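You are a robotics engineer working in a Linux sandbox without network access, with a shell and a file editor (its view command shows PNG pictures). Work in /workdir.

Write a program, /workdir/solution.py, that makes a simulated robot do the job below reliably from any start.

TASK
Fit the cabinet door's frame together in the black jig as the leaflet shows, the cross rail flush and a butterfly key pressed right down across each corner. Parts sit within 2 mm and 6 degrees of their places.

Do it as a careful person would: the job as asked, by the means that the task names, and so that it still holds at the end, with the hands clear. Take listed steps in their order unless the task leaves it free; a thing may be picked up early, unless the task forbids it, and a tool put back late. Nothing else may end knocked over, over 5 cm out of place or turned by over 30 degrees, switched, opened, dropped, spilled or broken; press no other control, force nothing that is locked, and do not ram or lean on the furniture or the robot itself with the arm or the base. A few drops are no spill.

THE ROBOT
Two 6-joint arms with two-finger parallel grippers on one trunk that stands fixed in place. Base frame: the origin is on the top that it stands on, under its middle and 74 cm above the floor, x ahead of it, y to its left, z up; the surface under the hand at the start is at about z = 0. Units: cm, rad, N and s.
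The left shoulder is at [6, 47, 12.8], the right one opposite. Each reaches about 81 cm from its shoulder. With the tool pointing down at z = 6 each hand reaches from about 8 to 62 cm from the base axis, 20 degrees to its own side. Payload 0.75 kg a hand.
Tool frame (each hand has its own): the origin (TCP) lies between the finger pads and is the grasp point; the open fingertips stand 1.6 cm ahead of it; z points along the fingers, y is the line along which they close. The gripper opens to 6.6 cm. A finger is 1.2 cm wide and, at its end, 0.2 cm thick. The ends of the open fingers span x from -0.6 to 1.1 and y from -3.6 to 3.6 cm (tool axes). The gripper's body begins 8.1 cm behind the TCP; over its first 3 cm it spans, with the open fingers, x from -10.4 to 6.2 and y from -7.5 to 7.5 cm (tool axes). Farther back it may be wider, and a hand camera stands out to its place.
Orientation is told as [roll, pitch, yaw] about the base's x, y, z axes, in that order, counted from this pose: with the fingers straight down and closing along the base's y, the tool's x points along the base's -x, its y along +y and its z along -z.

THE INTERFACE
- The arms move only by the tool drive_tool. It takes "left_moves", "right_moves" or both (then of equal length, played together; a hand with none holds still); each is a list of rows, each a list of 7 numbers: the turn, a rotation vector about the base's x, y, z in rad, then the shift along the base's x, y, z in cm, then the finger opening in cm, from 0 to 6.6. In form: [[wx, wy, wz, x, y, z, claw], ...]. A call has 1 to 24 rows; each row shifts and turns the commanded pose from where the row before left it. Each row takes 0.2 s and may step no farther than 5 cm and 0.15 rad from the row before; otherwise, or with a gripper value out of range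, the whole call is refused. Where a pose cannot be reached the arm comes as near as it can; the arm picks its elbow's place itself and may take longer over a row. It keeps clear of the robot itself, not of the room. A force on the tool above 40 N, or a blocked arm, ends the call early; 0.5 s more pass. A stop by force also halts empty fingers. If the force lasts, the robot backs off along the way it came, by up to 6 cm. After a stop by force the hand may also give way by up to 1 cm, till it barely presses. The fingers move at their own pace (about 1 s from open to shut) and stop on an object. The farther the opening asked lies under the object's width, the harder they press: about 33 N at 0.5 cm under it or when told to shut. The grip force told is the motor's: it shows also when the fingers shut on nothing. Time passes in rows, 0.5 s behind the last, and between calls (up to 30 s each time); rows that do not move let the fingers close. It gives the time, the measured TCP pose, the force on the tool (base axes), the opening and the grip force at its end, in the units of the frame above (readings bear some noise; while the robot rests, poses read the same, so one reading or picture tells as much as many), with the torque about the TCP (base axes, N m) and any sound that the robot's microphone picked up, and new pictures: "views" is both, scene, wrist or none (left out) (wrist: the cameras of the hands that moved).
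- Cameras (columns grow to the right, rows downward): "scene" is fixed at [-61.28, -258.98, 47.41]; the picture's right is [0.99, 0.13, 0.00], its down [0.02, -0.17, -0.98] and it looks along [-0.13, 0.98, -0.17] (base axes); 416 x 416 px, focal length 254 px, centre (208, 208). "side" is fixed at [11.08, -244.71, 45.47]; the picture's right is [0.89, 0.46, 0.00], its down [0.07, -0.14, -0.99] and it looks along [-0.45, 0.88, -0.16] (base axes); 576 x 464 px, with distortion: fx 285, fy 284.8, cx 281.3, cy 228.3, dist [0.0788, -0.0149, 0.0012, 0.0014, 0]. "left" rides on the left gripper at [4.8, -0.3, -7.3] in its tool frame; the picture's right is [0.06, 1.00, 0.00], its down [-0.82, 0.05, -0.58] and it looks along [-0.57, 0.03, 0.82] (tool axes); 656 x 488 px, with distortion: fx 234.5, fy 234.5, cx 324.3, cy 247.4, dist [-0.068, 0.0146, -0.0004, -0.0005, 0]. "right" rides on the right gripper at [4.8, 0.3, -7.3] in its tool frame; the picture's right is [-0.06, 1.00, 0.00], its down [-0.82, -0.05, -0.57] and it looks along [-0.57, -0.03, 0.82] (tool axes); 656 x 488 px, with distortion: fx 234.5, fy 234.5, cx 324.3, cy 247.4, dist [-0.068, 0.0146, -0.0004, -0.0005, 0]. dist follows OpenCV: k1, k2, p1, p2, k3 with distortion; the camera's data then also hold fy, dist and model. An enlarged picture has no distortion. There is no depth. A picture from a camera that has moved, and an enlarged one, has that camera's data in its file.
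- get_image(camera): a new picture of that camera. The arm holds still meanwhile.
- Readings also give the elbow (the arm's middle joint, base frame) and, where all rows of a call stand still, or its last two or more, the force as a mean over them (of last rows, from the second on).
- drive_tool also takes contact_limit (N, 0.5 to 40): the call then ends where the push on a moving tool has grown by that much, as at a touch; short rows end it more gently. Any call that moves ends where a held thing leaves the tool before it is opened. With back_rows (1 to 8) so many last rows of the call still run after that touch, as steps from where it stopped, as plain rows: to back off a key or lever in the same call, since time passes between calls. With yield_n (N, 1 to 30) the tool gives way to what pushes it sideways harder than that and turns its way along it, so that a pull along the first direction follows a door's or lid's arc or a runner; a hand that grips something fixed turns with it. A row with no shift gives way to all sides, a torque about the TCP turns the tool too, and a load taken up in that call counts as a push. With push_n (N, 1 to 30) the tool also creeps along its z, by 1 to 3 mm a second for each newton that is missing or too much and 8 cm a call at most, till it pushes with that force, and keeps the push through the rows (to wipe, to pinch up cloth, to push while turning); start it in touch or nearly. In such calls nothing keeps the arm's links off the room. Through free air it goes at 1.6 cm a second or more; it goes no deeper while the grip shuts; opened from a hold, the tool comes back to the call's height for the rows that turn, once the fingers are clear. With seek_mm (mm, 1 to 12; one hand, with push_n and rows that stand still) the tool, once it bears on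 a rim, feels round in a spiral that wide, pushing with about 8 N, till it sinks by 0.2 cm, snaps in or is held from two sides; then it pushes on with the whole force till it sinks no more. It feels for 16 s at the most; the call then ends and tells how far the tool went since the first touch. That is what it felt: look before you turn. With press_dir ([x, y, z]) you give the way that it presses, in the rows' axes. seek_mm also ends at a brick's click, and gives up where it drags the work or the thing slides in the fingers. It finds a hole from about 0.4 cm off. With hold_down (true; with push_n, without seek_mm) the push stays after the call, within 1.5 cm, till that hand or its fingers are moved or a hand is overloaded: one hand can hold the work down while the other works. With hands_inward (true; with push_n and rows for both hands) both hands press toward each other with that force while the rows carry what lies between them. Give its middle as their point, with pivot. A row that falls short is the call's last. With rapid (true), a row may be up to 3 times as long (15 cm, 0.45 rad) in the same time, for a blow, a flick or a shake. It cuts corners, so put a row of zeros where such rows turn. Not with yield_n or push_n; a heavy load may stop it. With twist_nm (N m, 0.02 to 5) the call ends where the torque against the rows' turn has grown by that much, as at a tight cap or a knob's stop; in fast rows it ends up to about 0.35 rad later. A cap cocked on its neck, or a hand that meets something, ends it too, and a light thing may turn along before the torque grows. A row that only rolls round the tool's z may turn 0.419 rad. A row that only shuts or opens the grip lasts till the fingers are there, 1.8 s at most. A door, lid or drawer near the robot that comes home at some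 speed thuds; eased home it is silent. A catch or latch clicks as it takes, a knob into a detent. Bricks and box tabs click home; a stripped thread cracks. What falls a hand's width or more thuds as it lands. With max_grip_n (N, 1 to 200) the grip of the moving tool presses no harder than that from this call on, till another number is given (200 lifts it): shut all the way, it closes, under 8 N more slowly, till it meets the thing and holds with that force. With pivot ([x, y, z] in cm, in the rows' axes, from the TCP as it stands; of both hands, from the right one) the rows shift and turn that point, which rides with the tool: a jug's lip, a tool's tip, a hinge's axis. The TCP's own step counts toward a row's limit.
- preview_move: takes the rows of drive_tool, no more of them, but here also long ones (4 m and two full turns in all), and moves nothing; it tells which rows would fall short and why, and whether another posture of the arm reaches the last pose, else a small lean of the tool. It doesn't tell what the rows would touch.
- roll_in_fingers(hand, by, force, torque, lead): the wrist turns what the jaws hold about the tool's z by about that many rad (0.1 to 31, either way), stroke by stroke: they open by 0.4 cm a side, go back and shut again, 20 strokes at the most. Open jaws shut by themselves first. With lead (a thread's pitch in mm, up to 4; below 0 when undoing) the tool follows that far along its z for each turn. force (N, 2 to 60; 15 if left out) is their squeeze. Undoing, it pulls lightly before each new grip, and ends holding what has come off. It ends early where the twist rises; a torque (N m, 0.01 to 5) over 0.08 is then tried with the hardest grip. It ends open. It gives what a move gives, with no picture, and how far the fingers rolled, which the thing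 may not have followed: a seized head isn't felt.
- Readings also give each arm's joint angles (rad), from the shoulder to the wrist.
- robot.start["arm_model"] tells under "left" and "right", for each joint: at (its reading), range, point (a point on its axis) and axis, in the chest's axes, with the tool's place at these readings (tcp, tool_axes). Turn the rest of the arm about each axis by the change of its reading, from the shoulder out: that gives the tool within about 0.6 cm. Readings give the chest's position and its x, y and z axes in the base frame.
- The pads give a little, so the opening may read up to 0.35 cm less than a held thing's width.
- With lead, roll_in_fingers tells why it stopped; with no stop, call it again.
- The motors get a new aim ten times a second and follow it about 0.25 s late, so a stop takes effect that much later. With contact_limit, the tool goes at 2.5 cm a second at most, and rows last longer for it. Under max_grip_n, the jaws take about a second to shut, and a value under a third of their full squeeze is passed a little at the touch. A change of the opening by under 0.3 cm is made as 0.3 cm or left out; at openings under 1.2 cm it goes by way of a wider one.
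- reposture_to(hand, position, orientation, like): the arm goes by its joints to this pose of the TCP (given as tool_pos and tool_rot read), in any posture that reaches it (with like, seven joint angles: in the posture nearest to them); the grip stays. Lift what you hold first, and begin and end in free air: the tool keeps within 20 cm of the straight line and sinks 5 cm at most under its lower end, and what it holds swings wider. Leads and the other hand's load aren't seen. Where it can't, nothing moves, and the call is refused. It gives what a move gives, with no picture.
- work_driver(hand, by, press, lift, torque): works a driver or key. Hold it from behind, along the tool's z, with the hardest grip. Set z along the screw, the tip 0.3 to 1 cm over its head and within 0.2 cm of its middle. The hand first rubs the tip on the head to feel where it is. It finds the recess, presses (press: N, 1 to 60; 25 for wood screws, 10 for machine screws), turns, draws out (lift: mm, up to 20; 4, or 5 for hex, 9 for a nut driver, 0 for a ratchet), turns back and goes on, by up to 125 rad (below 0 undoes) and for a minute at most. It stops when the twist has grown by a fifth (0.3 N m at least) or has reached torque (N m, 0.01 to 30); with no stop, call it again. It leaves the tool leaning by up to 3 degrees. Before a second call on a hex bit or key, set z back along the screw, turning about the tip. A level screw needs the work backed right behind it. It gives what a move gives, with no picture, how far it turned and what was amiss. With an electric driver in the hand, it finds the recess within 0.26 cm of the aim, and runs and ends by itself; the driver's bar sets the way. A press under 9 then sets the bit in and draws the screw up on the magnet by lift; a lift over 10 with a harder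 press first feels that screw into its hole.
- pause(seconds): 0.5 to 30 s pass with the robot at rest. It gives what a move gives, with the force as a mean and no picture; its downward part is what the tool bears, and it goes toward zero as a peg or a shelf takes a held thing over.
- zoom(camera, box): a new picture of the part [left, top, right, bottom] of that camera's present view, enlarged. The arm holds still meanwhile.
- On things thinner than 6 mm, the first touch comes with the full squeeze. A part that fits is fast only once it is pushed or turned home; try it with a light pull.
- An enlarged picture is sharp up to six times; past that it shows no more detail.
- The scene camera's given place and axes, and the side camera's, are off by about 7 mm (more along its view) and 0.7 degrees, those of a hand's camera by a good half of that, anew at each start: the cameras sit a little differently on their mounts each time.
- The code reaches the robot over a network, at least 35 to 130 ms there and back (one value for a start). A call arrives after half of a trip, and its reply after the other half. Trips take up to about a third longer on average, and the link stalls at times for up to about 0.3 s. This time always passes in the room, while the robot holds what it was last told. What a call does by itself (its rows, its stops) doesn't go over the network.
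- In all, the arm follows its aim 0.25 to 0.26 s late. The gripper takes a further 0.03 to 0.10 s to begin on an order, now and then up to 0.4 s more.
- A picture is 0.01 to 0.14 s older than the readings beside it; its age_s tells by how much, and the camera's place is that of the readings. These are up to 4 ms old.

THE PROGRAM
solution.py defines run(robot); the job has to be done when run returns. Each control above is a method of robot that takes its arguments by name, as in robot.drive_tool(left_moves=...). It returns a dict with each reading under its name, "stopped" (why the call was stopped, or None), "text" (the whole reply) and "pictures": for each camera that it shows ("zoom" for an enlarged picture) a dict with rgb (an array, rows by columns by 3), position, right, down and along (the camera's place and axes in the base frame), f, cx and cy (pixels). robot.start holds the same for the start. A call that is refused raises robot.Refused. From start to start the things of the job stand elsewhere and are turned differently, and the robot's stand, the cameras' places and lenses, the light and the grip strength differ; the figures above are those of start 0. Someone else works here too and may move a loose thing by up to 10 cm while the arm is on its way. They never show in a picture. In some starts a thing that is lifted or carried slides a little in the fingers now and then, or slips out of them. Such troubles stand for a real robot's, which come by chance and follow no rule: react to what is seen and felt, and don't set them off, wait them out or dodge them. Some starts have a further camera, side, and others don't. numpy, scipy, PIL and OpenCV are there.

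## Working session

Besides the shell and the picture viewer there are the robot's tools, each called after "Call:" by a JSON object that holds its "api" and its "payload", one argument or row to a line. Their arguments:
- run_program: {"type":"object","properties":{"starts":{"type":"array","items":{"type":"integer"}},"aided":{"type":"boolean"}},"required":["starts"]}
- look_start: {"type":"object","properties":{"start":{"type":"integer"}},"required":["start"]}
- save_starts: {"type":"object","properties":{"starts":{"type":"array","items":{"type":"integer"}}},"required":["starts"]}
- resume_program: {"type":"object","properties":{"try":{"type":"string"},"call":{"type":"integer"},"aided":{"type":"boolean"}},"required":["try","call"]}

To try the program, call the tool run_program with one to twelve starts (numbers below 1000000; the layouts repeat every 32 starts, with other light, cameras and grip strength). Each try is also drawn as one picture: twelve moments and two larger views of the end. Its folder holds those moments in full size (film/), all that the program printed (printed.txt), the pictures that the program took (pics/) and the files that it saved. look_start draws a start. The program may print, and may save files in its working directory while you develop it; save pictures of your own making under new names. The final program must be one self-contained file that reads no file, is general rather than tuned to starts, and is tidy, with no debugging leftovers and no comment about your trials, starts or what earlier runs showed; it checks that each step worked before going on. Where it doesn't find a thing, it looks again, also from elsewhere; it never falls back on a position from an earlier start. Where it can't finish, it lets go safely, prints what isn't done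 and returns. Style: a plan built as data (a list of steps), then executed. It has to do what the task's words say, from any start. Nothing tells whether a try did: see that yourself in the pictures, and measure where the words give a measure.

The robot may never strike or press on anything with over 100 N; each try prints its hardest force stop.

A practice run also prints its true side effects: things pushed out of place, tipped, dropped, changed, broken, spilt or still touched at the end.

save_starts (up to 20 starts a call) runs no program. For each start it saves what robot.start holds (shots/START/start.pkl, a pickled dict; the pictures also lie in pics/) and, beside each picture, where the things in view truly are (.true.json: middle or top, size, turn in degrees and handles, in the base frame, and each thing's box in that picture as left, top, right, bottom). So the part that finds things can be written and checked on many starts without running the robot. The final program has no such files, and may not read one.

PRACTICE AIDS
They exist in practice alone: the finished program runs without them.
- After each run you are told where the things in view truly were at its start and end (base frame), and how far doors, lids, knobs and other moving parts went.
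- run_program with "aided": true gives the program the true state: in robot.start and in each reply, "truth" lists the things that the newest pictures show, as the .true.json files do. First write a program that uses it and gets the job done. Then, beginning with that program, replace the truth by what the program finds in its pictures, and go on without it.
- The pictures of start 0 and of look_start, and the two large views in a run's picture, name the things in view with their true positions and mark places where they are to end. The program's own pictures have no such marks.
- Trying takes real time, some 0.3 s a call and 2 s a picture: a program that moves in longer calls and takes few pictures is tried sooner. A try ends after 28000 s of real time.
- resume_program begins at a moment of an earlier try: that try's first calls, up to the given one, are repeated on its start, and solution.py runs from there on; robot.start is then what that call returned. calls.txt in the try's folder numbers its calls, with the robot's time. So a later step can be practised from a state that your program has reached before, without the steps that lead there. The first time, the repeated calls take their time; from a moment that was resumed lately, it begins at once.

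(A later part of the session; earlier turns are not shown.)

```bash
cd /workdir && cat src/d_job.py
```

```text
# ------------------------------------------------------------------------------------- the bench

# The room that the robot keeps its arms out of, in the base frame: around its post and shoulders.
ROBOT_BLOCKS = [block(box((-13, 4), (-8, 8), (0, 100)))] + [
    upright(circle(radius) + (6, y), 0, height)
    for y in (47, -47) for radius, height in ((12.2, 9), (10.8, 24))]
# Where the left hand looks at the table, in the base frame; the right hand mirrors it.
SURVEY_SPOTS = [(49, 8), (29, 8), (10, 12), (10, 28), (29, 33), (49, 33), (49, 60), (29, 60),
                (10, 66)]
OPEN_HAND = hand_points(OPEN)
JIG_FLOOR = box([0], (0, 5, -5), [0])  # spots where a part can change hands
BACK = pose((0, 0, -7))  # a hand's retreat from a part that the other one holds
HOVER = 4.2  # of the lowest point of hand or load, while the camera measures


@dataclass(eq=False)
class Slot:
    name: str
    kind: Kind
    frame: np.ndarray
    sits_in: tuple = ()  # the slots whose parts hold it, if the jig doesn't

    @property
    def places(self):
        return [self.frame @ level(0, 0, 0, turn) for turn in self.kind.turns]

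    def has(self, part, proud=0.0):
        """Whether a part is in this place, as far as a camera can tell, or that much above it."""
        errors = part.points - apply(np.array(self.places), part.kind.shape.points)
        errors[..., 2] -= np.clip(errors[..., 2], -0.2, proud)
        worst = np.maximum(norm(errors[..., :2], axis=2), abs(errors[..., 2])).max(1)
        return part.kind is self.kind and worst.min() < 0.32


def key_slot(name, rail, side):
    """The key across the corner at which a rail and a side meet."""
    x, y = np.sign((rail.frame + side.frame)[:2, 3]) * (np.array([DOOR_X, DOOR_Y]) / 2 - KEY_INSET)
    return Slot(name, KEY, level(x, y, POCKET_FLOOR, -np.sign(x * y) * np.pi / 4), (rail, side))


FAR_RAIL = Slot("far rail", RAIL, level(7.5, 0, 0, np.pi / 2))
NEAR_RAIL = Slot("near rail", RAIL, level(-7.5, 0, 0, -np.pi / 2))
LEFT_SIDE = Slot("left side", SIDE, level(0, 11, 0, np.pi))
RIGHT_SIDE = Slot("right side", SIDE, level(0, -11, 0, 0))
SLOTS = [
    FAR_RAIL, NEAR_RAIL, LEFT_SIDE, RIGHT_SIDE,
    Slot("cross rail", CROSS, level(0, 0, 0, 0), (FAR_RAIL, NEAR_RAIL)),
    key_slot("far left key", FAR_RAIL, LEFT_SIDE),
    key_slot("near left key", NEAR_RAIL, LEFT_SIDE),
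    key_slot("far right key", FAR_RAIL, RIGHT_SIDE),
    key_slot("near right key", NEAR_RAIL, RIGHT_SIDE),
]


@dataclass
class Move:
    cost: float
    part: Part
    arm: Arm
    grip: Grip
    grasp: np.ndarray  # the tool's pose in the part's frame
    goal: np.ndarray


def hovering(frame):
    return raised(frame, max(HOVER - frame[2, 3], 0))


def grasps_of(kind, grip):
    """Poses of the tool in a part's frame."""
    leans = np.arange(-kind.most_lean, kind.most_lean + 0.01, 0.15)
    spot, flip, lean = np.array(box(kind.grip_spots, (0, np.pi), leans)).T
    tips = pose(np.c_[spot, 0 * spot, kind.grip_height + 0.55 * abs(np.sin(lean))],
                np.outer(grip.yaw + flip, UP))
    return tips @ pose(turn=np.outer(lean, (0, 1, 0))) @ DOWN @ pose(-TIP)


def meetings(giver, give, taker, take):
    """Poses of a part, in front of the robot, at which two arms reach their grasps on it with the
    hands in a V; those that leave the joints the most play come first."""
    across, up = unit(give[:3, 2] - take[:3, 2]), -unit(give[:3, 2] + take[:3, 2])
    vee = pose((give + take)[:3, 3] / 2, rotvec(np.c_[np.cross(across, up), across, up]))
    x, z, roll, pitch, yaw = np.array(box((28, 36), (22, 30), *[(0, 0.4, -0.4)] * 3)).T
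    places = pose(np.c_[x, 0 * x, z], np.c_[roll, pitch, yaw])
    frames = giver.origin @ places @ level(0, 0, 0, np.pi * (giver.side == "left")) @ inv(vee)
    play = np.min([arm.solve(frames @ grasp @ back)[1] for back in (np.eye(4), BACK)
                   for arm, grasp in ((giver, give), (taker, take))], axis=0)
    return frames[np.argsort(-play)[:np.sum(play > AMPLE_PLAY)]]


class Bench:
    """The arms, and what is known of the things on the table."""

    def __init__(self, robot):
        self.arms = [Arm(robot, side) for side in ("left", "right")]
        self.working = list(self.arms)  # those that aren't parked; the last has any load
        self.fixed, self.loose, self.fitted = [], [], {}
        self.handled, self.surveys = None, 0

    def part_blocks(self, but=None):
        return blocks_of(part for part in (*self.loose, *self.fitted.values()) if part is not but)

    def obstacles(self, arm, but=None):
        return [*placed_blocks(ROBOT_BLOCKS, arm.origin), *self.fixed, *self.part_blocks(but)]

    # Getting about

    def travel(self, arm, goal, load=None):
        """Take a hand to a pose, with the other arm out of the way. load is in the tool's frame."""
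        for other in [other for other in self.working if other is not arm]:
            self.park(other)
        self.working = [arm]
        self.go(arm, goal, load)

    def go(self, arm, goal, load=None):
        """Go directly, or else by way of the arm's resting pose."""
        points = np.vstack([OPEN_HAND, *([load.points[::6]] if load else [])])
        other = self.arms[arm is self.arms[0]]
        obstacles = self.obstacles(arm) + placed_blocks(hand_blocks(other.width), other.tool())
        for stops in ([arm.tool(), goal], [arm.tool(), arm.rest, goal]):
            paths = [arm.route(start, end, points, obstacles, 4 if load else 9)
                     for start, end in zip(stops, stops[1:])]
            if all(path is not None for path in paths):
                return arm.follow(np.vstack(paths))
        raise NoWay(f"the {arm.side} arm finds no way")

    def park(self, arm):
        self.go(arm, arm.rest)
        self.working = [other for other in self.working if other is not arm]

    def look_at(self, arm, target, distance, turn=(0, 0, 0), slant=0):
        goals = arm.viewpoints(np.array(target, float), distance, turn, slant)
        gaps = gap_to(self.obstacles(arm), apply(goals, OPEN_HAND)).min(1)
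        for goal in goals[gaps > 1.5][:5]:
            with contextlib.suppress(NoWay):
                self.travel(arm, goal)
                return arm.look()
        raise NoWay(f"the {arm.side} arm finds no place to look from")

    # Getting to know the table

    def find_jig(self):
        arm = self.arms[0]
        for y in (0, -22, 22):
            target = np.array([32, y, 2.3])
            for _ in range(3):
                score, jig = spot_jig(self.look_at(arm, target, 30), target)
                if score < 0.42:
                    break
                if norm(jig[:2, 3] - target[:2]) < 10:
                    for each in self.arms:
                        each.base = inv(jig)
                    self.fixed = FURNITURE
                    return
                target[:2] = jig[:2, 3]
        raise Trouble("the jig is not to be seen")

    def calibrate(self, arm):
        for distance, turn in ((29, (0, 0, 0)), (22, (-0.25, 0, 0.7)), (24, (0, 0, 1.5)),
                               (16, (0, 0, 0)), (22, (0.25, 0, -0.7)), (24, (0, 0, -1.5))):
            view = self.look_at(arm, (-1, 0, 1), distance, turn)
            guess = np.eye(4) if arm.sightings else spot_jig(view, JIG.height * UP)[1]
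            seen = fit(JIG, guess, [view], (3, 3, 3, 0.1, 0.1, 0.1),
                       (2.5, 1.8, 1.2, 0.8, 0.5, 0.3, 0.2, 0.1))
            if seen.score > 0.5:
                arm.learn(view, seen)
        if len(arm.sightings) < 4:
            raise Trouble(f"the {arm.side} hand's camera does not make out the jig")

    def pair_of_views(self, arm, target, distance, yaw):
        """A steep view and a slanting one. Where they show the jig, it recalibrates the arm."""
        views = []
        for slant in (0, 0.8):
            views.append(self.look_at(arm, target, distance, (0, 0, yaw), slant))
            seen = fit(JIG, np.eye(4), views[-1:], (0.3, 0.3, 0.3, 0.01, 0.01, 0.01),
                       (0.8, 0.5, 0.3, 0.2, 0.1), self.part_blocks())
            if seen.score > 0.6 and seen.count > 100:
                arm.learn(views[-1], seen)
        return views

    def survey(self):
        """Find the loose parts, each time from other angles."""
        views, yaw = [], (0, 0.6, -0.6)[self.surveys % 3]
        self.surveys += 1
        for arm in self.arms:
            if len(arm.sightings) < 4:
                self.calibrate(arm)
            for x, y in SURVEY_SPOTS:
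                target = apply(arm.origin, (x, y * np.sign(arm.pivots[1, 1]), 0))[0]
                turn = (0, 0.3, 0) if x < 15 else (0, 0, yaw)
                with contextlib.suppress(NoWay):
                    views.append(self.look_at(arm, target, 31, turn))
        corners = apply(self.arms[0].origin, box((-4, 70), (-78, 60), [0]))
        top = TopView(views, corners.min(0), corners.max(0))
        self.fixed = [*FURNITURE, *top.tall_things()]
        former, self.loose = self.loose, []
        self.note(top.flat_parts([OVER_JIG, *self.fixed]))
        for part in former:
            lost = self.lacks(part.kind) and gap_to(self.part_blocks(), part.frame[:3, 3]) > 0.7
            if part is not self.handled and (lost or tilt_of(part.frame) > 0.7):
                self.search(part.kind, part.frame[:3, 3], yaw)
        if self.handled:
            self.search(self.handled.kind, self.handled.frame[:3, 3], yaw)
        for kind in filter(self.lacks, KINDS):
            self.search(kind, np.zeros(3), yaw + 0.3)

    def search(self, kind, spot, yaw):
        """Look closely around a spot, for parts that lie tilted or on top of something."""
        arm = min(self.arms, key=lambda arm: norm(arm.shoulder - spot))
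        known = [*self.fitted.values(), *(part for part in self.loose if part.kind is not kind)]
        with contextlib.suppress(NoWay):
            views = self.pair_of_views(arm, (spot[0] - 2, spot[1], 1), 24, yaw)
            found = list(TopView(views[:1], spot - 24, spot + 24).fallen_parts(kind, views, known))
            for slot in SLOTS:
                near = norm(slot.frame[:3, 3] - spot) < 18
                if near and slot.kind is kind and slot not in self.fitted:
                    found += self.entered(kind, slot.frame, views)
            self.note([*known, *sorted(found, key=lambda part: -part.seen.evidence)])

    def entered(self, kind, place, views):
        """The part, if any, that the views show in a place or part of the way in."""
        screens = JIG.blocks + blocks_of(self.fitted.values())
        parts = []
        for start in raised(place, np.array([0, 0.5, 1])):
            seen = fit(kind.shape, start, views, (0.2, 0.2, 0.3, 0.1, 0.1, 0.03),
                       (0.4, 0.3, 0.2, 0.1), screens)
            off = untwist(inv(place) @ seen.frame)
            clear = seen.score > (0.6 if kind.shape.dim else 0.72) and seen.count > 40
            if clear and norm(off[:2]) < 0.45 and off[2] > -0.35:
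                parts.append(Part(kind, seen.frame, seen))
        return sorted(parts, key=lambda part: part.seen.score)[-1:]

    def note(self, found):
        """Take in parts, in place of any that they overlap, and keep the surest of each kind."""
        parts = distinct([*self.fitted.values(), *found, *self.loose])
        parts = sorted((part for part in parts if part not in self.fitted.values()),
                       key=lambda part: -part.seen.score)
        self.loose = [part for kind in KINDS
                      for part in [part for part in parts if part.kind is kind][:self.wanted(kind)]]

    def wanted(self, kind):
        return kind.count - sum(slot.kind is kind for slot in self.fitted)

    def lacks(self, kind):
        return sum(part.kind is kind for part in self.loose) < self.wanted(kind)

    # Choosing

    def grasp_costs(self, arm, grasps, frame, opening, but=None):
        """What speaks against each grasp of a part that lies at frame; infinite if it can't be."""
        tools = raised(frame @ grasps, np.array([[0], [HOVER - frame[2, 3]]]))
        play, things = arm.solve(tools)[1].min(0), [*self.fixed, *self.part_blocks(but)]
        gap = gap_to(flattened(things, 5), apply(tools, hand_points(opening))).min((0, 2))
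        room = gap_to(placed_blocks(ROBOT_BLOCKS, arm.origin), apply(tools, OPEN_HAND)).min((0, 2))
        costs = (4 * tilt_of(tools[0] @ DOWN) ** 2 + 0.1 * abs((grasps @ pose(TIP))[:, 0, 3])
                 + 10 * np.maximum(0.22 - play, 0) + 3 * np.maximum(0.7 - gap, 0)
                 + 8 * np.maximum(0.3 - room, 0))
        for mishap in arm.mishaps:
            distance = norm(step_between(tools[0], mishap) / (4, 4, 8, 0.3, 0.3, 0.3), axis=1)
            costs += 2 * np.exp(-distance)
        return np.where((play > AMPLE_PLAY) & (gap > 0.2) & (room > -2.5), costs, np.inf)

    def costs_at(self, kind, frame, but=None):
        """The costs of grasps by arm, grip and grasp."""
        return np.array([[self.grasp_costs(arm, grasps_of(kind, grip), frame, grip.span + 1.2, but)
                          + grip.cost for grip in kind.grips] for arm in self.arms])

    def choose(self, slot):
        """The next move towards filling a slot: into it, or else to a spot within better reach.
        A part that lies on something else goes first."""
        kind = slot.kind
        parts = [part for part in self.loose if part.kind is kind]
        if not parts:
            raise Trouble(f"no {kind.name} is to be seen")
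        for part in parts:
            if kind is KEY and tilt_of(part.frame) > 0.7:  # either of its faces may serve as top
                part.frame = min(part.frame, part.frame @ pose(UP * kind.shape.height) @ DOWN,
                                 key=lambda frame: self.costs_at(kind, frame, part).min())
        taking = np.array([self.costs_at(kind, part.frame, part)
                           - 20 * (part.frame[2, 3] > TABLE_Z + 0.4) for part in parts])
        goals = slot.places
        nearest = min(parts, key=lambda part: norm((part.frame - slot.frame)[:3, 3]))
        laying = [self.costs_at(kind, raised(goal, kind.home[0] - 0.1), nearest) for goal in goals]
        overhead = abs(grasps_of(kind, kind.grips[0])[:, 2, 0] - 0.45) < 0.2
        for costs in laying:
            costs[:, 0] += 2 * overhead * (kind is KEY)  # the camera would see no flank to go by
            costs[:, 1:] = np.inf
        fitting, shoulders = np.min(laying, axis=0), [arm.shoulder for arm in self.arms]
        for frame in itertools.islice(self.free_spots(kind, shoulders, JIG_FLOOR), 150):
            if (taking + np.min(laying, axis=0)).min() <= taking.min() + fitting.min() + 1.5:
                break
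            costs = self.costs_at(kind, frame)
            goals.append(frame)
            laying.append(costs + 1 + (costs + fitting).min())
        costs = np.array([taking + costs for costs in laying])
        for index in np.argsort(costs, axis=None)[:min(np.isfinite(costs).sum(), 30)]:
            goal, part, arm, grip, grasp = np.unravel_index(index, costs.shape)
            move = Move(costs.flat[index], parts[part], self.arms[arm], kind.grips[grip],
                        grasps_of(kind, kind.grips[grip])[grasp], goals[goal])
            if self.has_route(move):
                return move
        raise Trouble(f"no hand can take the {kind.name} to its place")

    def has_route(self, move):
        points = np.vstack([OPEN_HAND, Part(move.part.kind, inv(move.grasp)).points[::6]])
        ends = [hovering(frame) @ move.grasp for frame in (move.part.frame, move.goal)]
        return move.arm.route(*ends, points, self.obstacles(move.arm, move.part), 4) is not None

    def choose_handover(self, part):
        """How to pass on a rolled part: the giver's move, the taker, and its upright grasp."""
        kind, pairs = part.kind, []
        grip = Grip(0, THICKNESS if part.roll % 2 else kind.grips[0].span, LOOSELY)
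        gives = tumbled((-part.roll * np.pi / 2, 0, 0)) @ grasps_of(kind, grip)
        takes = grasps_of(kind, kind.grips[0])
        splay = np.arccos(np.clip(gives[:, :3, 2] @ takes[:, :3, 2].T, -1, 1))
        for giver, taker in itertools.permutations(self.arms):
            spots = itertools.islice(self.free_spots(kind, [taker.shoulder, np.zeros(3)]), 24)
            laying = np.min([self.grasp_costs(taker, takes, spot, OPEN) for spot in spots], axis=0)
            taking = self.grasp_costs(giver, gives, part.frame, grip.span + 1.2, part)
            costs = taking[:, None] + laying + 4 * abs(splay - np.pi / 2)
            pairs += [(costs[i, j], giver, taker, gives[i], takes[j])
                      for i, j in np.argwhere(np.isfinite(costs) & (splay < 2.5))]
        hand, fingers = hand_blocks(grip.span + 2), hand_points(kind.grips[0].span)
        pairs = (pair for pair in sorted(pairs, key=lambda pair: pair[0])
                 if gap_to(hand, apply(inv(pair[3]) @ pair[4], [*fingers, *OPEN_HAND])).min() > 1.2)
        for cost, giver, taker, give, take in itertools.islice(pairs, 200):
            for meeting in meetings(giver, give, taker, take)[:3]:
                move = Move(cost, part, giver, grip, give, meeting)
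                if self.has_route(move):
                    return move, taker, take
        raise Trouble(f"the hands cannot turn the {kind.name} over")

    def free_spots(self, kind, near, also=()):
        """Poses in which a part can lie clear, on the table or at the spots also, in the order of
        their distance from the farthest of the points near."""
        arm = self.arms[0]
        obstacles = flattened(self.obstacles(arm), 20)
        table = apply(arm.origin, box(np.arange(15, 51, 5), np.arange(-55, 56, 5), [0]))
        spots = [*((x, y, TABLE_Z) for x, y, _ in table if abs(y) < 42), *also]
        for spot in sorted(spots, key=lambda spot: norm(np.subtract(spot, near), axis=1).max()):
            for yaw in np.arange(4 * (3 - len(kind.turns))) * np.pi / 4:
                frame = level(*spot, yaw)
                if gap_to(obstacles, Part(kind, raised(frame, 0.1)).points).min() > 1:
                    yield frame
```

```bash
cd /workdir && cat src/e_fitting.py src/f_plan.py; cat build.sh
```

```text
# -------------------------------------------------------------------------------------- fitting

FLUSH = 0.2  # by how much a pressed part may stand above its place


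class Joiner(Bench):
    """Takes the parts to their places."""

    def __init__(self, robot):
        super().__init__(robot)
        self.load, self.grip = None, None  # the part that is held, in the tool's frame, and how
        self.stuck = set()

    # Picking up

    def locate(self, arm, part):
        """Measure a loose part from close by. It must not fit much better shifted lengthwise."""
        views, screens = [arm.look()], [*JIG.blocks, *self.part_blocks(part)]
        spread, radii = (1, 1, 0.3, 0.02, 0.02, 0.1), (1.2, 0.8, 0.5, 0.3, 0.2, 0.2)
        far, *shifted = (fit(part.kind.shape, start, views, spread, radii, screens)
                         for start in part.frame @ pose(box((0, 2.2, -2.2, 4.4, -4.4), [0], [0])))
        near = fit(part.kind.shape, part.frame, views, spread, radii[2:], screens)
        seen = near if near.score > far.score + 0.05 else far
        if seen.score < max([0.58] + [other.score - 0.15 for other in shifted if other.count > 40]):
            raise Trouble(f"the {part.kind.name} is no longer where it was")
        part.frame = seen.frame

    def holds(self, arm, grip=None):
        return arm.opening == 0 and abs(arm.width - (grip or self.grip).span + 0.1) < 0.3

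    def take(self, move):
        arm, part, kind = move.arm, move.part, move.part.kind
        held, clear = inv(move.grasp), kind.shape.height + 0.5 - kind.grip_height
        arm.opening, self.handled = move.grip.span + 1.4, None
        self.travel(arm, raised(part.frame, clear + 3) @ inv(held))
        self.locate(arm, part)
        arm.close_in(raised(part.frame, clear), held)
        arm.lower(raised(part.frame, clear), held, 0.3, 3)
        self.locate(arm, part)
        arm.lower(raised(part.frame, clear), held, 0.3, 3)
        arm.lower(part.frame, held, 0.15, 3)
        self.handled, self.grip = part, move.grip
        arm.grip(0)
        if not self.holds(arm):
            arm.grip(move.grip.span + 1.4)
            raise Trouble(f"the fingers have missed the {kind.name}")
        self.loose.remove(part)
        self.load = Part(kind, held)
        arm.lift(max(HOVER - part.frame[2, 3], 3))
        self.measure_load(arm)

    # Measuring

    def measure_load(self, arm, also=()):
        """Find how the load sits in the fingers. Gives the views, which show the points also."""
        kind, views = self.load.kind, [arm.look()]
        if not self.holds(arm):
            raise Trouble(f"the {kind.name} has slipped out")
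        start, margin = views[0].tool @ self.load.frame, 0.25
        if kind is KEY:
            around = apply(start, box((-2, 2), (-1.4, 1.4), (-0.8, 2.2)))
            views.append(arm.zoom(views[0], np.vstack([around, *also])))
            margin = -0.1  # its ends, right at the pads, tell how far off it is
        seen = fit(kind.shape, start, views[-1:], self.grip.slack, (0.12, 0.1, 0.07), margin=margin)
        swivel = np.r_[0, 0, 0, 0.15 * abs(self.load.frame[1, :3])]  # between the pads
        for slack, lead in ((self.grip.slack, 0.04), (self.grip.slack + swivel, 0.15)):
            slid = max((fit(kind.shape, raised(start, -way), views[-1:], slack,
                            (0.5, 0.3, 0.2, 0.1, 0.07), margin=margin) for way in (0, 0.5, -0.7)),
                       key=lambda slid: slid.score)
            if slid.score > seen.score + lead:
                seen = slid
        if seen.score < 0.5:
            raise Trouble(f"the {kind.name} has shifted in the fingers")
        self.load.frame = inv(views[0].tool) @ seen.frame
        return views

    def gauge(self, arm, slot, goal):
        """Measure the load and its place from one pose of the camera. Gives that place."""
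        views = self.measure_load(arm, apply(goal, box((-2.5, 2.5), (-2.5, 2.5), [1.2])))
        own = Part(self.load.kind, views[0].tool @ self.load.frame).blocks
        jig = fit(JIG, np.eye(4), views[:1], (0.12, 0.12, 0.12, 0.004, 0.004, 0.004),
                  (0.5, 0.3, 0.2, 0.1), own + self.part_blocks()).frame
        if not slot.sits_in:
            return jig @ goal
        ends = apply(goal, np.outer((1, -1), (slot.kind.shape.points[:, 0].max(), 0, 0)))
        for holder in slot.sits_in:
            part = self.fitted[holder]
            seen = fit(part.kind.shape, jig @ part.frame, views,
                       (0.1, 0.1, 0.05, 0.003, 0.003, 0.005), (0.3, 0.2, 0.15, 0.08),
                       own + JIG.blocks + self.part_blocks(part))
            end = norm(apply(inv(holder.frame), ends)[:, :2] * (1, 0.5), axis=1).argmin()
            ends[end] = apply(seen.frame @ inv(holder.frame), ends[end])[0]
        along = ends[0] - ends[1]
        return level(*ends.mean(0), np.arctan2(along[1], along[0]))

    # Putting down

    def settle(self, arm, place, approach, guided, home):
        """Lower the load to its place, wiggling it where it catches. Tells whether it has come to
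        bear within home of it."""
        kind, held = self.load.kind, self.load.frame
        lever = 0.7 * kind.shape.points[:, 0].max()
        stations = [place @ pose((0, y, z)) for y, z in approach]
        arm.close_in(stations[0], held)
        for station in stations:
            arm.lower(station, held, 0.08 if station is stations[-1] else 0.15, lever)
        arm.pushed, wiggles, stalls = min(arm.pushed, 0.2), 0, 0
        for _ in range(40):
            miss = arm.miss(place, held)
            low = -miss[2] < np.interp(wiggles, (2, 8), home)
            if low and (arm.pushed > 0.3 or arm.push > 4):
                return True
            free = place[:2, :2][:, -miss[2] > guided]  # the directions that are left to the arm
            for step in (miss, arm.trim):
                step[:2], step[5] = free @ free.T @ step[:2], step[5] * free.any()
            if low or arm.push < 3.5:
                arm.creep(miss, max(0.25, 2 * arm.give))
            elif stalls < 12:
                way = yaw_of(place) + kind.tight_way + 1.2 * (wiggles - wiggles // 3)
                wiggle = np.array([np.cos(way), np.sin(way), 0, 0, 0, 0])
                if wiggles % 3 == 2:
                    wiggle = np.array([0, 0, 0, 0, 0, 1 / max(lever, 4)])
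                wiggle *= min(0.25 + 0.04 * stalls, 0.6)
                arm.creep(miss, 1.2 * arm.give * (arm.push < 10), wiggle)
                wiggles += 1
                stalls += arm.miss(place, held)[2] < miss[2] + 0.15
            else:
                break
        return False

    def carry_to(self, arm, goal):
        self.travel(arm, hovering(goal) @ inv(self.load.frame), self.load)

    def let_go(self, arm):
        """Open the fingers and draw them up."""
        arm.relax()
        self.handled.frame = arm.tool() @ self.load.frame
        arm.grip(self.grip.span + 1.2)
        self.load = None
        arm.lift(3.5)

    def set_down(self, arm, goal):
        self.carry_to(arm, goal)
        self.measure_load(arm)
        self.settle(arm, goal, ((0, 0.8),), (0.15, 0.15), (0.3, 0.6))
        self.let_go(arm)
        part = self.handled
        part.frame = level(*part.frame[:2, 3], goal[2, 3], yaw_of(part.frame))
        self.loose.append(part)

    def seat(self, arm, slot, goal):
        kind = slot.kind
        for _ in range(4):
            self.carry_to(arm, goal)
            place = self.gauge(arm, slot, goal)
            if self.settle(arm, place, kind.approach, kind.guided, kind.home):
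                self.let_go(arm)
                return place
            arm.lift(2.5)
        raise Trouble(f"the {slot.name} does not go in")

    def press(self, arm, kind, place, grasp):
        """Press the part under the hand right down with the fingertips, towards its higher end.
        While it catches on a rim, they drag it to and fro."""
        entered = self.entered(kind, place, [arm.look()])
        if not entered:
            raise Trouble(f"the {kind.name} has not stayed in")
        lie = inv(place) @ entered[0].frame
        slope = np.clip(lie[0, 0] * lie[2, 0] / 0.05, -1, 1)
        place = place @ pose((1.5 * max(kind.grip_spots) * slope, 0, 0))
        tool, opening = place @ grasp, kind.grips[0].span / 2 + 0.1
        tips = apply(tool, np.vstack([finger_corners(opening, side)[:4] for side in (1, -1)]))
        contact = np.average(tips, axis=0, weights=np.exp((tips[:, 2].min() - tips[:, 2]) / 0.03))
        tool[:3, 3] += place[:3, 3] + UP * kind.shape.height - contact
        held, over = inv(tool) @ place, raised(place, kind.proud + 0.2)
        arm.grip(opening)
        arm.close_in(over, held)
        arm.lower(over, held, 0.2, 1)
        ways = list(yaw_of(place) + np.pi / 2 + np.arange(8) * np.pi / 3)
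        for _ in range(22):
            miss = arm.miss(place, held)
            if arm.push > 6 and -miss[2] > 0.45 and ways:
                way = ways.pop(0)
                wiggle = 0.5 * np.array([np.cos(way), np.sin(way), 0, 0, 0, 0])
                arm.creep(0 * miss, arm.give * (arm.push < 10), wiggle)
            elif arm.push < 18:
                arm.creep(miss * (arm.push < 6), np.clip(5 * arm.give, 0.3, 0.7))
        arm.lift(3)

    # Turning over

    def turn_over(self, part):
        """Pass a part that lies on a wrong face to the other hand, which lays it down upright."""
        move, taker, grasp = self.choose_handover(part)
        giver, grip = move.arm, part.kind.grips[0]
        self.take(move)
        self.carry_to(giver, move.goal)
        self.measure_load(giver)
        part.frame, taker.opening = giver.tool() @ self.load.frame, OPEN
        self.loose.append(part)
        self.go(taker, part.frame @ grasp @ BACK)
        self.working = [taker, giver]
        try:
            for short in (3.5, 0):
                self.locate(taker, part)
                taker.slide(part.frame @ grasp @ pose((0, 0, -short)))
            taker.grip(0)
            if not self.holds(taker, grip):
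                raise Trouble(f"the {taker.side} hand has missed the {part.kind.name}")
            self.working.reverse()
            self.load.frame, self.grip = inv(taker.tool()) @ part.frame, grip
        finally:
            empty = self.working[0]
            empty.grip(min(empty.width + 2, OPEN))
            empty.slide(empty.tool() @ BACK)
            self.park(empty)
            self.loose.remove(part)
        self.measure_load(taker)
        self.put_away(taker)
        self.search(part.kind, part.frame[:3, 3], 0)

    # Checking

    def inspect(self, arm, slots):
        """Measure the fitted parts anew, those of slots at least. Strike out any not in place."""
        arm.opening, confirmed = OPEN, set()
        for yaw in (0, 0.7, -0.7):
            middle = np.mean([slot.frame[:3, 3] for slot in slots], axis=0)
            views = self.pair_of_views(arm, middle / 2 + (-3, 0, 1), 21, yaw)
            shown = [slot for slot, part in self.fitted.items() if all(
                view.shows(part.points).mean() > 0.5 for view in views)]
            confirmed |= {slot for slot in shown if self.confirm(slot, views)}
            slots = [slot for slot in self.fitted if slot in {*slots, *shown} - confirmed]
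            if not slots:
                return
        for slot in slots:
            self.handled = self.fitted.pop(slot)
        raise Trouble(f"the {slots[-1].name} is not in its place")

    def confirm(self, slot, views):
        """Whether the views show a slot's part in place, right down and the right way up."""
        part, kind = self.fitted[slot], slot.kind
        spread, screens = (0.2, 0.2, 0.4, 0.04, 0.04, 0.02), [*JIG.blocks, *self.part_blocks(part)]
        near, far = (fit(kind.shape, part.frame, views, spread, radii, screens)
                     for radii in ((0.3, 0.2, 0.1), (1.2, 0.8, 0.5, 0.3, 0.2, 0.1)))
        seen, floor = far if far.score > near.score + 0.05 else near, slot.frame[2, 3]
        if seen.score < 0.6 or not slot.has(Part(kind, seen.frame)):
            return False
        if kind.proud and seen.frame[2, 3] > floor + FLUSH:
            return False
        if kind is not KEY:
            start = raised(part.frame @ tumbled((0, np.pi, 0)), THICKNESS / 2)
            upturned = fit(kind.shape, start, views, spread, (0.5, 0.3, 0.2, 0.1), screens)
            if upturned.evidence > seen.evidence and upturned.frame[2, 3] > floor + 2.5:
                return False
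        part.frame = level(*seen.frame[:2, 3], floor, yaw_of(seen.frame))
        return True

    # Steps

    def install(self, slot):
        for part in [part for part in self.loose if part.roll and part.kind is not KEY]:
            self.turn_over(part)
        for part in self.loose:
            if slot.has(part, 0 if slot in self.stuck else slot.kind.proud):
                return self.finish(slot, part)
        self.stuck.discard(slot)
        for _ in range(3):
            move = self.choose(slot)
            self.take(move)
            if slot.has(Part(slot.kind, move.goal)):
                place = self.seat(move.arm, slot, move.goal)
                if slot.kind.proud:
                    self.press(move.arm, slot.kind, place, move.grasp)
                self.fitted[slot] = Part(slot.kind, move.goal)
                return self.inspect(move.arm, [slot])
            self.set_down(move.arm, move.goal)
        raise Trouble(f"the {slot.kind.name} stays out of reach")

    def finish(self, slot, part):
        """Go on with a part that is found to have entered its place. Should that not take it
        home, it counts as stuck and is taken out the next time."""
        self.stuck.add(slot)
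        self.handled = part
        grasps, over = grasps_of(part.kind, part.kind.grips[0]), raised(slot.frame, THICKNESS)
        costs = np.array([self.grasp_costs(arm, grasps, over, 2) for arm in self.arms])
        hand, grasp = np.unravel_index(costs.argmin(), costs.shape)
        arm = self.arms[hand]
        if part.kind.proud:
            self.travel(arm, hovering(slot.frame) @ grasps[grasp])
            self.press(arm, part.kind, slot.frame, grasps[grasp])
        self.loose.remove(part)
        self.fitted[slot] = Part(part.kind, slot.frame)
        self.inspect(arm, [slot])

    def check_all(self):
        self.inspect(self.working[0], list(self.fitted))

    def free_hands(self):
        """Lay down what is held, open the fingers and raise them."""
        for arm in self.working:
            arm.mishaps.append(arm.tool())
            arm.take_command()
            if self.load and arm is self.working[-1]:
                self.handled.frame = arm.tool() @ self.load.frame
                entered = any(slot.has(self.handled, slot.kind.proud) for slot in SLOTS)
                if self.holds(arm) and not entered:
                    with contextlib.suppress(Trouble):
                        self.put_away(arm)
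                self.load = None
            arm.grip(max(arm.opening, min(arm.width + 1.2, OPEN)))
            arm.lift(np.clip(10 - arm.tool()[2, 3], 0, 6))
            arm.opening = OPEN

    def put_away(self, arm):
        """Lay the load on a free spot of the table, or failing that on whatever is under it."""
        part, grasps = self.handled, inv(self.load.frame)[None]
        arm.lift(2)
        spots = self.free_spots(part.kind, [part.frame[:3, 3], arm.shoulder])
        for most, frame in itertools.product((4, 12), spots):
            if self.grasp_costs(arm, grasps, raised(frame, 1), self.grip.span + 1.2)[0] < most:
                with contextlib.suppress(NoWay):
                    self.carry_to(arm, frame)
                    break
        for _ in range(60):
            if arm.push < 6:
                arm.creep(np.zeros(6), 0.4)
        self.let_go(arm)

    def clear_hands(self):
        """End with one arm at rest and the other hand high above the frame."""
        self.look_at(self.working[0], (-1, 0, 1), 29)


# ----------------------------------------------------------------------------------------- plan

@dataclass(eq=False)
class Step:
    name: str
    action: object  # a method of Joiner
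    slot: Slot = None


FREE_HANDS = Step("free the hands", Joiner.free_hands)
SURVEY = Step("look over the table", Joiner.survey)
CLEAR_HANDS = Step("take the hands clear", Joiner.clear_hands)
PLAN = [
    FREE_HANDS,
    Step("find the jig", Joiner.find_jig),
    SURVEY,
    *(Step(f"fit the {slot.name}", Joiner.install, slot) for slot in SLOTS),
    Step("check the whole frame", Joiner.check_all),
    CLEAR_HANDS,
]
MOST_SETBACKS = 6  # in any one step


def run(robot):
    """Work through the plan. After a setback, free the hands, look again and carry on."""
    joiner, done, setbacks = Joiner(robot), set(), dict.fromkeys(PLAN, 0)
    troubles = Trouble, robot.Refused, ValueError  # the last where a measurement has no solution

    def to_do():
        return [step for step in PLAN if step not in done and step.slot not in joiner.fitted]

    while to_do() and setbacks[to_do()[0]] < MOST_SETBACKS:
        step = to_do()[0]
        try:
            if step.slot:
                step.action(joiner, step.slot)
            else:
                step.action(joiner)
                done.add(step)
        except troubles as trouble:
            print(f"Setback in '{step.name}': {trouble}")
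            setbacks[step] += 1
            done -= {FREE_HANDS, SURVEY}
    if not to_do():
        print("The frame is fitted together.")
        return
    print("Not done:", "; ".join(step.name for step in to_do() if step not in (FREE_HANDS, SURVEY)))
    for step in (FREE_HANDS, CLEAR_HANDS):
        with contextlib.suppress(*troubles):
            step.action(joiner)
#!/bin/sh
# build.sh [final | MAIN]
cat src/a_geometry.py src/b_vision.py src/b_finding.py src/c_arm.py src/d_job.py src/e_fitting.py src/f_plan.py > solution.py
if [ "$1" != final ]; then cat $1 src/debug.py >> solution.py; fi
python -c "import solution"
```

```bash
cd /workdir && for s in 179 187; do echo == $s; cat runs/065_start$s/printed.txt | cut -c1-1500; done; cat src/debug.py
```

```text
== 179
  [3] TEXT ['left hand out of reach, approached as far as the arm can: row 1 (row 1: the arm is stretched; short by 0.8 cm and 0.017 rad)']
[3] Setback in 'free the hands': the left arm was stopped (None)
[76] survey llsscbbbb tall 3 cal [6, 6]
l14/0 l8/1 l10/0 l12/1 s14/0 s25/1 c9/0 c16/5 ?c ?c ?c [445] Setback in 'fit the cross rail': the cross rail is not in its place
[493] survey cbbbb tall 2 cal [6, 22]
c13/1 b8/0 b8/0 [652] Setback in 'fit the far right key': the butterfly key is no longer where it was
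[694] survey bb tall 1 cal [6, 28]
b10/1 b11/1 The frame is fitted together.
calls 810 real 879 s, cpu 94 s
== 187
[72] survey llsscbbbb tall 2 cal [6, 6]
l17/6 ?l ?l ?l [129] Setback in 'fit the far rail': the far rail is not in its place
[175] survey llsscbbbb tall 2 cal [12, 8]
l8/0 l10/0 s14/1 s12/0 c13/3 b10/0 b10/1 b13/0 b11/0 b20/12! b20/12! b25/12! b10/4 b11/1 The frame is fitted together.
calls 789 real 882 s, cpu 84 s


# ======================================================================== development only
import pickle as _pickle, time as _time, traceback as _tb
np.set_printoptions(precision=3, suppress=True, linewidth=200)
class Recorder:
    def __init__(s, robot):
        s.r = robot; s.start = robot.start; s.Refused = robot.Refused; s.log = []; s.n = 0; s.truth = {}
    def __getattr__(s, name):
        def call(**kw):
            r = getattr(s.r, name)(**kw); s.n += 1
            q = {k: v for k, v in r.items() if k != 'pictures'}
            q['pictures'] = {c: {k: v for k, v in p.items() if k != 'rgb'} for c, p in (r.get('pictures') or {}).items()}
            s.log.append((name, kw, q))
            if r.get('stopped'): _long('  [%d] STOPPED' % s.n, r['stopped'])
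            elif 'out of reach' in r.get('text', '') or 'short' in r.get('text', ''): print('  [%d] TEXT' % s.n, [l for l in r['text'].split('\n') if 'reach' in l or 'short' in l])
            return r
        return call
NOTES = []
_view_init = View.__init__
def _vi(self, arm, picture):
    _view_init(self, arm, picture); self.n = getattr(arm.robot, 'n', 0); self.cam = 'zoom' if 'dist' not in picture else arm.side
    self.meta = {k: v for k, v in picture.items() if k != 'rgb'}
View.__init__ = _vi
def _freeze(v): return dict(n=v.n, cam=v.cam, side=v.arm.side, joints=v.joints, width=v.width, tool=v.tool, camera=v.camera, meta=v.meta)
_fit = fit
def fit(shape, start, views, spread, radii, screens=(), margin=0.25):
    f = _fit(shape, start, views, spread, radii, screens, margin)
    if spread[3] != 0.2: NOTES.append(('fit', shape_name(shape), start, [_freeze(v) for v in views], spread, radii, list(screens), f.frame, f.score, f.count))
    return f
def shape_name(s):
    for k, v in globals().items():
        if v is s and k.isupper(): return k
        if hasattr(v, 'shape') and getattr(v, 'shape') is s and k.isupper(): return k
_run = run
def run(robot):
    rec = Recorder(robot); t = _time.time(); REC[:] = [rec]
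    try: _run(rec)
    except Exception: _tb.print_exc(file=__import__('sys').stdout)
    finally:
        print('calls', rec.n, 'real %.0f s, cpu %.0f s' % (_time.time() - t, _time.process_time()))
        _pickle.dump(dict(start={k: v for k, v in rec.start.items() if k != 'pictures'}, log=rec.log, notes=NOTES, first=rec.n - len(rec.log)), open('log.pkl', 'wb'))
def checkpoint(label, state):
    import io
    class P(_pickle.Pickler):
        def persistent_id(s, o):
            if type(o) is Recorder: return 'robot'
            if isinstance(o, type) and globals().get(o.__name__) is o and o.__module__ == __name__: return ('class', o.__name__)
            for i, k in enumerate(KINDS):
                if o is k: return ('kind', i)
            for i, k in enumerate(SLOTS):
                if o is k: return ('slot', i)
    f = io.BytesIO(); P(f, 1).dump(state); n = REC[0].n
    open('state_%d.pkl' % n, 'wb').write(f.getvalue()); print('== checkpoint', label, 'call', n)
def restore(robot, run, n):
    import glob
    class U(_pickle.Unpickler):
        def persistent_load(s, p): return robot if p == 'robot' else globals()[p[1]] if p[0] == 'class' else (KINDS if p[0] == 'kind' else SLOTS)[p[1]]
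    robot.n = n
    return U(open(glob.glob('/workdir/runs/%s*/state_%d.pkl' % (run, n))[0], 'rb')).load()
REC = []
def true_parts(robot, arm):
    """Truth of the last pictures, in the base frame."""
    for _, _, r in robot.log[::-1]:
        t = r.get('truth')
        if t: return t['things'] if isinstance(t, dict) else t
def _wrap(cls, name, before=None, after=None):
    f = getattr(cls, name)
    def g(self, *a, **k):
        x = before(self, *a, **k) if before else None
        r = f(self, *a, **k)
        if after: after(self, r, x, *a, **k)
        return r
    g.__name__ = name; setattr(cls, name, g)
def _n(): return REC[0].n if REC else 0
def _f(v, d=2): return ' '.join('%.*f' % (d, x) for x in v)
LONG = []
def _long(*a): LONG.append(' '.join(map(str, a))); open('long.txt', 'a').write(LONG[-1] + '\n')
def _short(*a): print(*a); _long(*a)
def _lastfits(k): return ' '.join('%s%.2f/%d' % (n[1][0], n[8], n[9]) for n in NOTES[k:])
_checkpoint = checkpoint
def checkpoint(label, state):
    import io, contextlib
    with contextlib.redirect_stdout(io.StringIO()): _checkpoint(label, state)
    _long('== checkpoint', label, _n())
if REC is not None:
    _wrap(Bench, 'survey', None, lambda s, r, x: (_short('[%d] survey' % _n(), ''.join(p.kind.name[0] for p in s.loose), 'tall', len(s.fixed) - len(FURNITURE), 'cal', [len(a.sightings) for a in s.arms])))
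    _wrap(Joiner, 'install', lambda s, slot: checkpoint(slot.name, s))
    _wrap(Bench, 'choose', None, lambda s, m, x, slot: _long('[%d]' % _n(), slot.name, m.arm.side, 'span %.1f cost %.1f lean %.2f spot %.1f' % (m.grip.span, m.cost, tilt_of(m.grasp @ DOWN), (m.grasp @ pose(TIP))[0, 3]), 'RELAY ' + _f(m.goal[:3, 3], 0) if not slot.has(Part(slot.kind, m.goal)) else ''))
    _wrap(Joiner, 'locate', lambda s, a, p: (len(NOTES), p.frame), lambda s, r, x, a, p: _long('  [%d] locate' % _n(), _lastfits(x[0]).split()[0], _f(step_between(x[1], p.frame)[[0, 1, 2, 5]])))
    _wrap(Joiner, 'measure_load', lambda s, *a: (len(NOTES), s.load.frame), lambda s, r, x, a, *k: _long('  [%d] load' % _n(), 'w', a.width, _lastfits(x[0]), _f(untwist(inv(x[1]) @ s.load.frame), 3)))
    _wrap(Joiner, 'gauge', lambda s, *a: len(NOTES), lambda s, r, x, a, slot, goal: (_long('  [%d] gauge' % _n(), _lastfits(x + 7), _f(untwist(inv(goal) @ r), 3)), checkpoint('gauge', (s, a, slot, goal, r))))
    TRACE = []
    def _creep(s, r, x, miss, sink, wiggle=None): TRACE.append((s.tool(), s.push, wiggle is not None))
    _wrap(Arm, 'creep', None, _creep)
    def _settled(s, r, x, arm, place, *a):
        kind, held = s.load.kind, s.load.frame
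        at = [untwist(inv(place) @ t @ held) for t, _, _ in TRACE]
        _long('  [%d] settle' % _n(), r, 'n', len(TRACE), 'wig', sum(t[2] for t in TRACE), ' '.join('%.1f,%.1f,%.1f%s(%.0f)' % (*u[:3] * 10, '*' * t[2], t[1]) for u, t in list(zip(at, TRACE))[-8:]), _f(at[-1][3:] * 1000, 0), 'F', _f(REC[0].log[-1][2][arm.side + '_contact_force'], 0))
        print('%s%d/%d%s' % (kind.name[0], len(TRACE), sum(t[2] for t in TRACE), '' if r else '!'), end=' ')
    _wrap(Joiner, 'settle', lambda *a, **k: TRACE.clear(), _settled)
    def _conf(s, r, x, slot, views):
        if len(NOTES) == x: return _long('  [%d] confirm' % _n(), slot.name, 'unseen')
        n = NOTES[x + 1] if NOTES[x + 1][8] > NOTES[x][8] + .05 else NOTES[x]
        e = min((untwist(inv(slot.frame @ level(0, 0, 0, t)) @ n[7]) for t in slot.kind.turns), key=lambda e: abs(e[5]))
        if not r or slot is list(s.fitted)[-1] or len(s.fitted) == 9: _long('  [%d] confirm' % _n(), slot.name, r, _lastfits(x), _f(e[:3]), _f(e[3:], 3))
        if not r: print('?' + slot.kind.name[0], end=' ')
    _wrap(Joiner, 'confirm', lambda *a: len(NOTES), _conf)
    _wrap(Bench, 'entered', lambda *a: len(NOTES), lambda s, r, x, kind, place, views: _long('  [%d] entered' % _n(), kind.name, _lastfits(x), _f(untwist(inv(place) @ max(NOTES[x:], key=lambda n: n[8])[7])), bool(r)))
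    _wrap(Joiner, 'turn_over', lambda s, p: (checkpoint('turn', (s, p)), _short('[%d] TURN' % _n(), p.kind.name, p.roll)))
    _wrap(Bench, 'choose_handover', None, lambda s, r, x, p: _long('  handover', r[0].arm.side, 'cost %.1f' % r[0].cost, *('| lean %.2f spot %.1f' % (np.arcsin(g[0, 2]), (g @ pose(TIP))[0, 3]) for g in (r[0].grasp, r[2])), _f(r[0].goal[:3, 3], 0)))
    _wrap(Joiner, 'free_hands', lambda s: _n() and checkpoint('setback', s))
    _wrap(Bench, 'search', lambda s, *a: (checkpoint('search', (s, *a)), _time.process_time())[1], lambda s, r, x, kind, spot, yaw: _long('  [%d] search' % _n(), kind.name, _f(spot, 0), 'cpu %.0f' % (_time.process_time() - x), ' | '.join(_f(untwist(p.frame)[:3], 1) + ' t%.2f' % tilt_of(p.frame) for p in s.loose if p.kind is kind)))
    def print(*a, **k):
        import builtins
        if str(a[0]).startswith('Setback'): a = ('[%d] ' % _n() + a[0][:110],); _long(*a)
        builtins.print(*a, **k)
    for _st in PLAN: _st.action = getattr(Joiner, _st.action.__name__)
```

```bash
cd /workdir && grep -l "tall [013]" runs/06*/long.txt runs/06*/printed.txt 2>/dev/null; grep -ho "tall [0-9]" runs/05[789]*/printed.txt runs/06*/printed.txt | sort | uniq -c; cat tmp/sv.py | head -60
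```

```text
runs/063_start140/long.txt
runs/065_start179/long.txt
runs/063_start140/printed.txt
runs/065_start179/printed.txt
      1 tall 1
    127 tall 2
      3 tall 3
"""offline first surveys"""
import sys,glob,itertools; sys.path[:0]=['tmp']
from lg import *; import solution as S
from multiprocessing import Pool
class R: pass
NAMES={'long maple rail':S.RAIL,'short maple side':S.SIDE,'walnut cross rail':S.CROSS,'walnut butterfly key':S.KEY}
def first_survey(run):
    L=load(run); st=sorted(int(f.split('_')[-1][:-4]) for f in glob.glob(L['dir']+'/state_*.pkl'))
    j=S.restore(R(),run,st[0]); j=j[0] if isinstance(j,tuple) else j
    cal={n[3][0]['n'] for n in L['notes'] if n[1]=='JIG'}; views=[]; tr={}
    for i,(name,kw,r) in enumerate(L['log'][:st[0]]):
        if name=='get_image' and i+1 not in cal and i+1>min(cal):
            arm=j.arms[kw['camera']=='right']; arm.read(L['log'][i-1][2])
            views.append(S.View(arm,dict(r['pictures'][kw['camera']],rgb=np.array(Image.open(L['file'][i+1]).convert('RGB'))))); views[-1].n=i+1
            t=r.get('truth') or []
            for x in (t['things'] if isinstance(t,dict) else t):
                if x['name'] in NAMES: tr[tuple(x['centre'])]=NAMES[x['name']]
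    o=j.arms[0].origin; c=S.apply(o,S.box((-4,70),(-78,60),[0]))
    return j,S.TopView(views,c.min(0),c.max(0)),[(k,S.apply(o,p)[0]) for p,k in tr.items()]
def one(run):
    try: j,top,tr=first_survey(run)
    except Exception as e: print(run,'skip',repr(e)[:60]); return []
    out=[]; barred=[S.OVER_JIG,*j.fixed]
    for kind in S.KINDS:
        spots=(s for s in top.spots_of(kind,0.3) if S.gap_to(barred,s[1][:3,3]+S.UP)>0)
        for score,frame in itertools.islice(spots,20 if kind is S.KEY else 0):
            pts=S.Part(kind,frame).points[::5]
            vs=sorted(top.views,key=lambda v:-(v.shows(pts)*S.unit(v.eye-pts)[:,2]**2).sum())[:3]
            fs=[S._fit(kind.shape,frame,[v],(1,1,0.1,0.01,0.01,0.1),(0.8,0.5,0.3,0.2)) for v in vs]
            d=min([S.norm(p[:2]-fs[0].frame[:2,3]) for k,p in tr if k is kind],default=99)
            near=min([S.norm(p[:2]-fs[0].frame[:2,3]) for k,p in tr],default=99)
            out.append((kind.name,run,'true' if d<1.2 else 'part' if near<7 else 'false',round(float(score),2),[round(float(f.score),2) for f in fs],[round(f.count/len(kind.shape.points),2) for f in fs],frame[:2,3].round().tolist()))
    return out
if __name__=='__main__':
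    runs=[d[5:] for d in sorted(glob.glob('runs/*')) if int(d[5:8])>=int(sys.argv[1]) and glob.glob(d+'/log.pkl') and 'survey' in open(d+'/printed.txt').read()[:60] and load(d[5:]).get('first',0)==0]
    print(len(runs)); pickle.dump(sum(Pool(2).map(one,runs),[]),open('tmp/sv.pkl','wb'))
```

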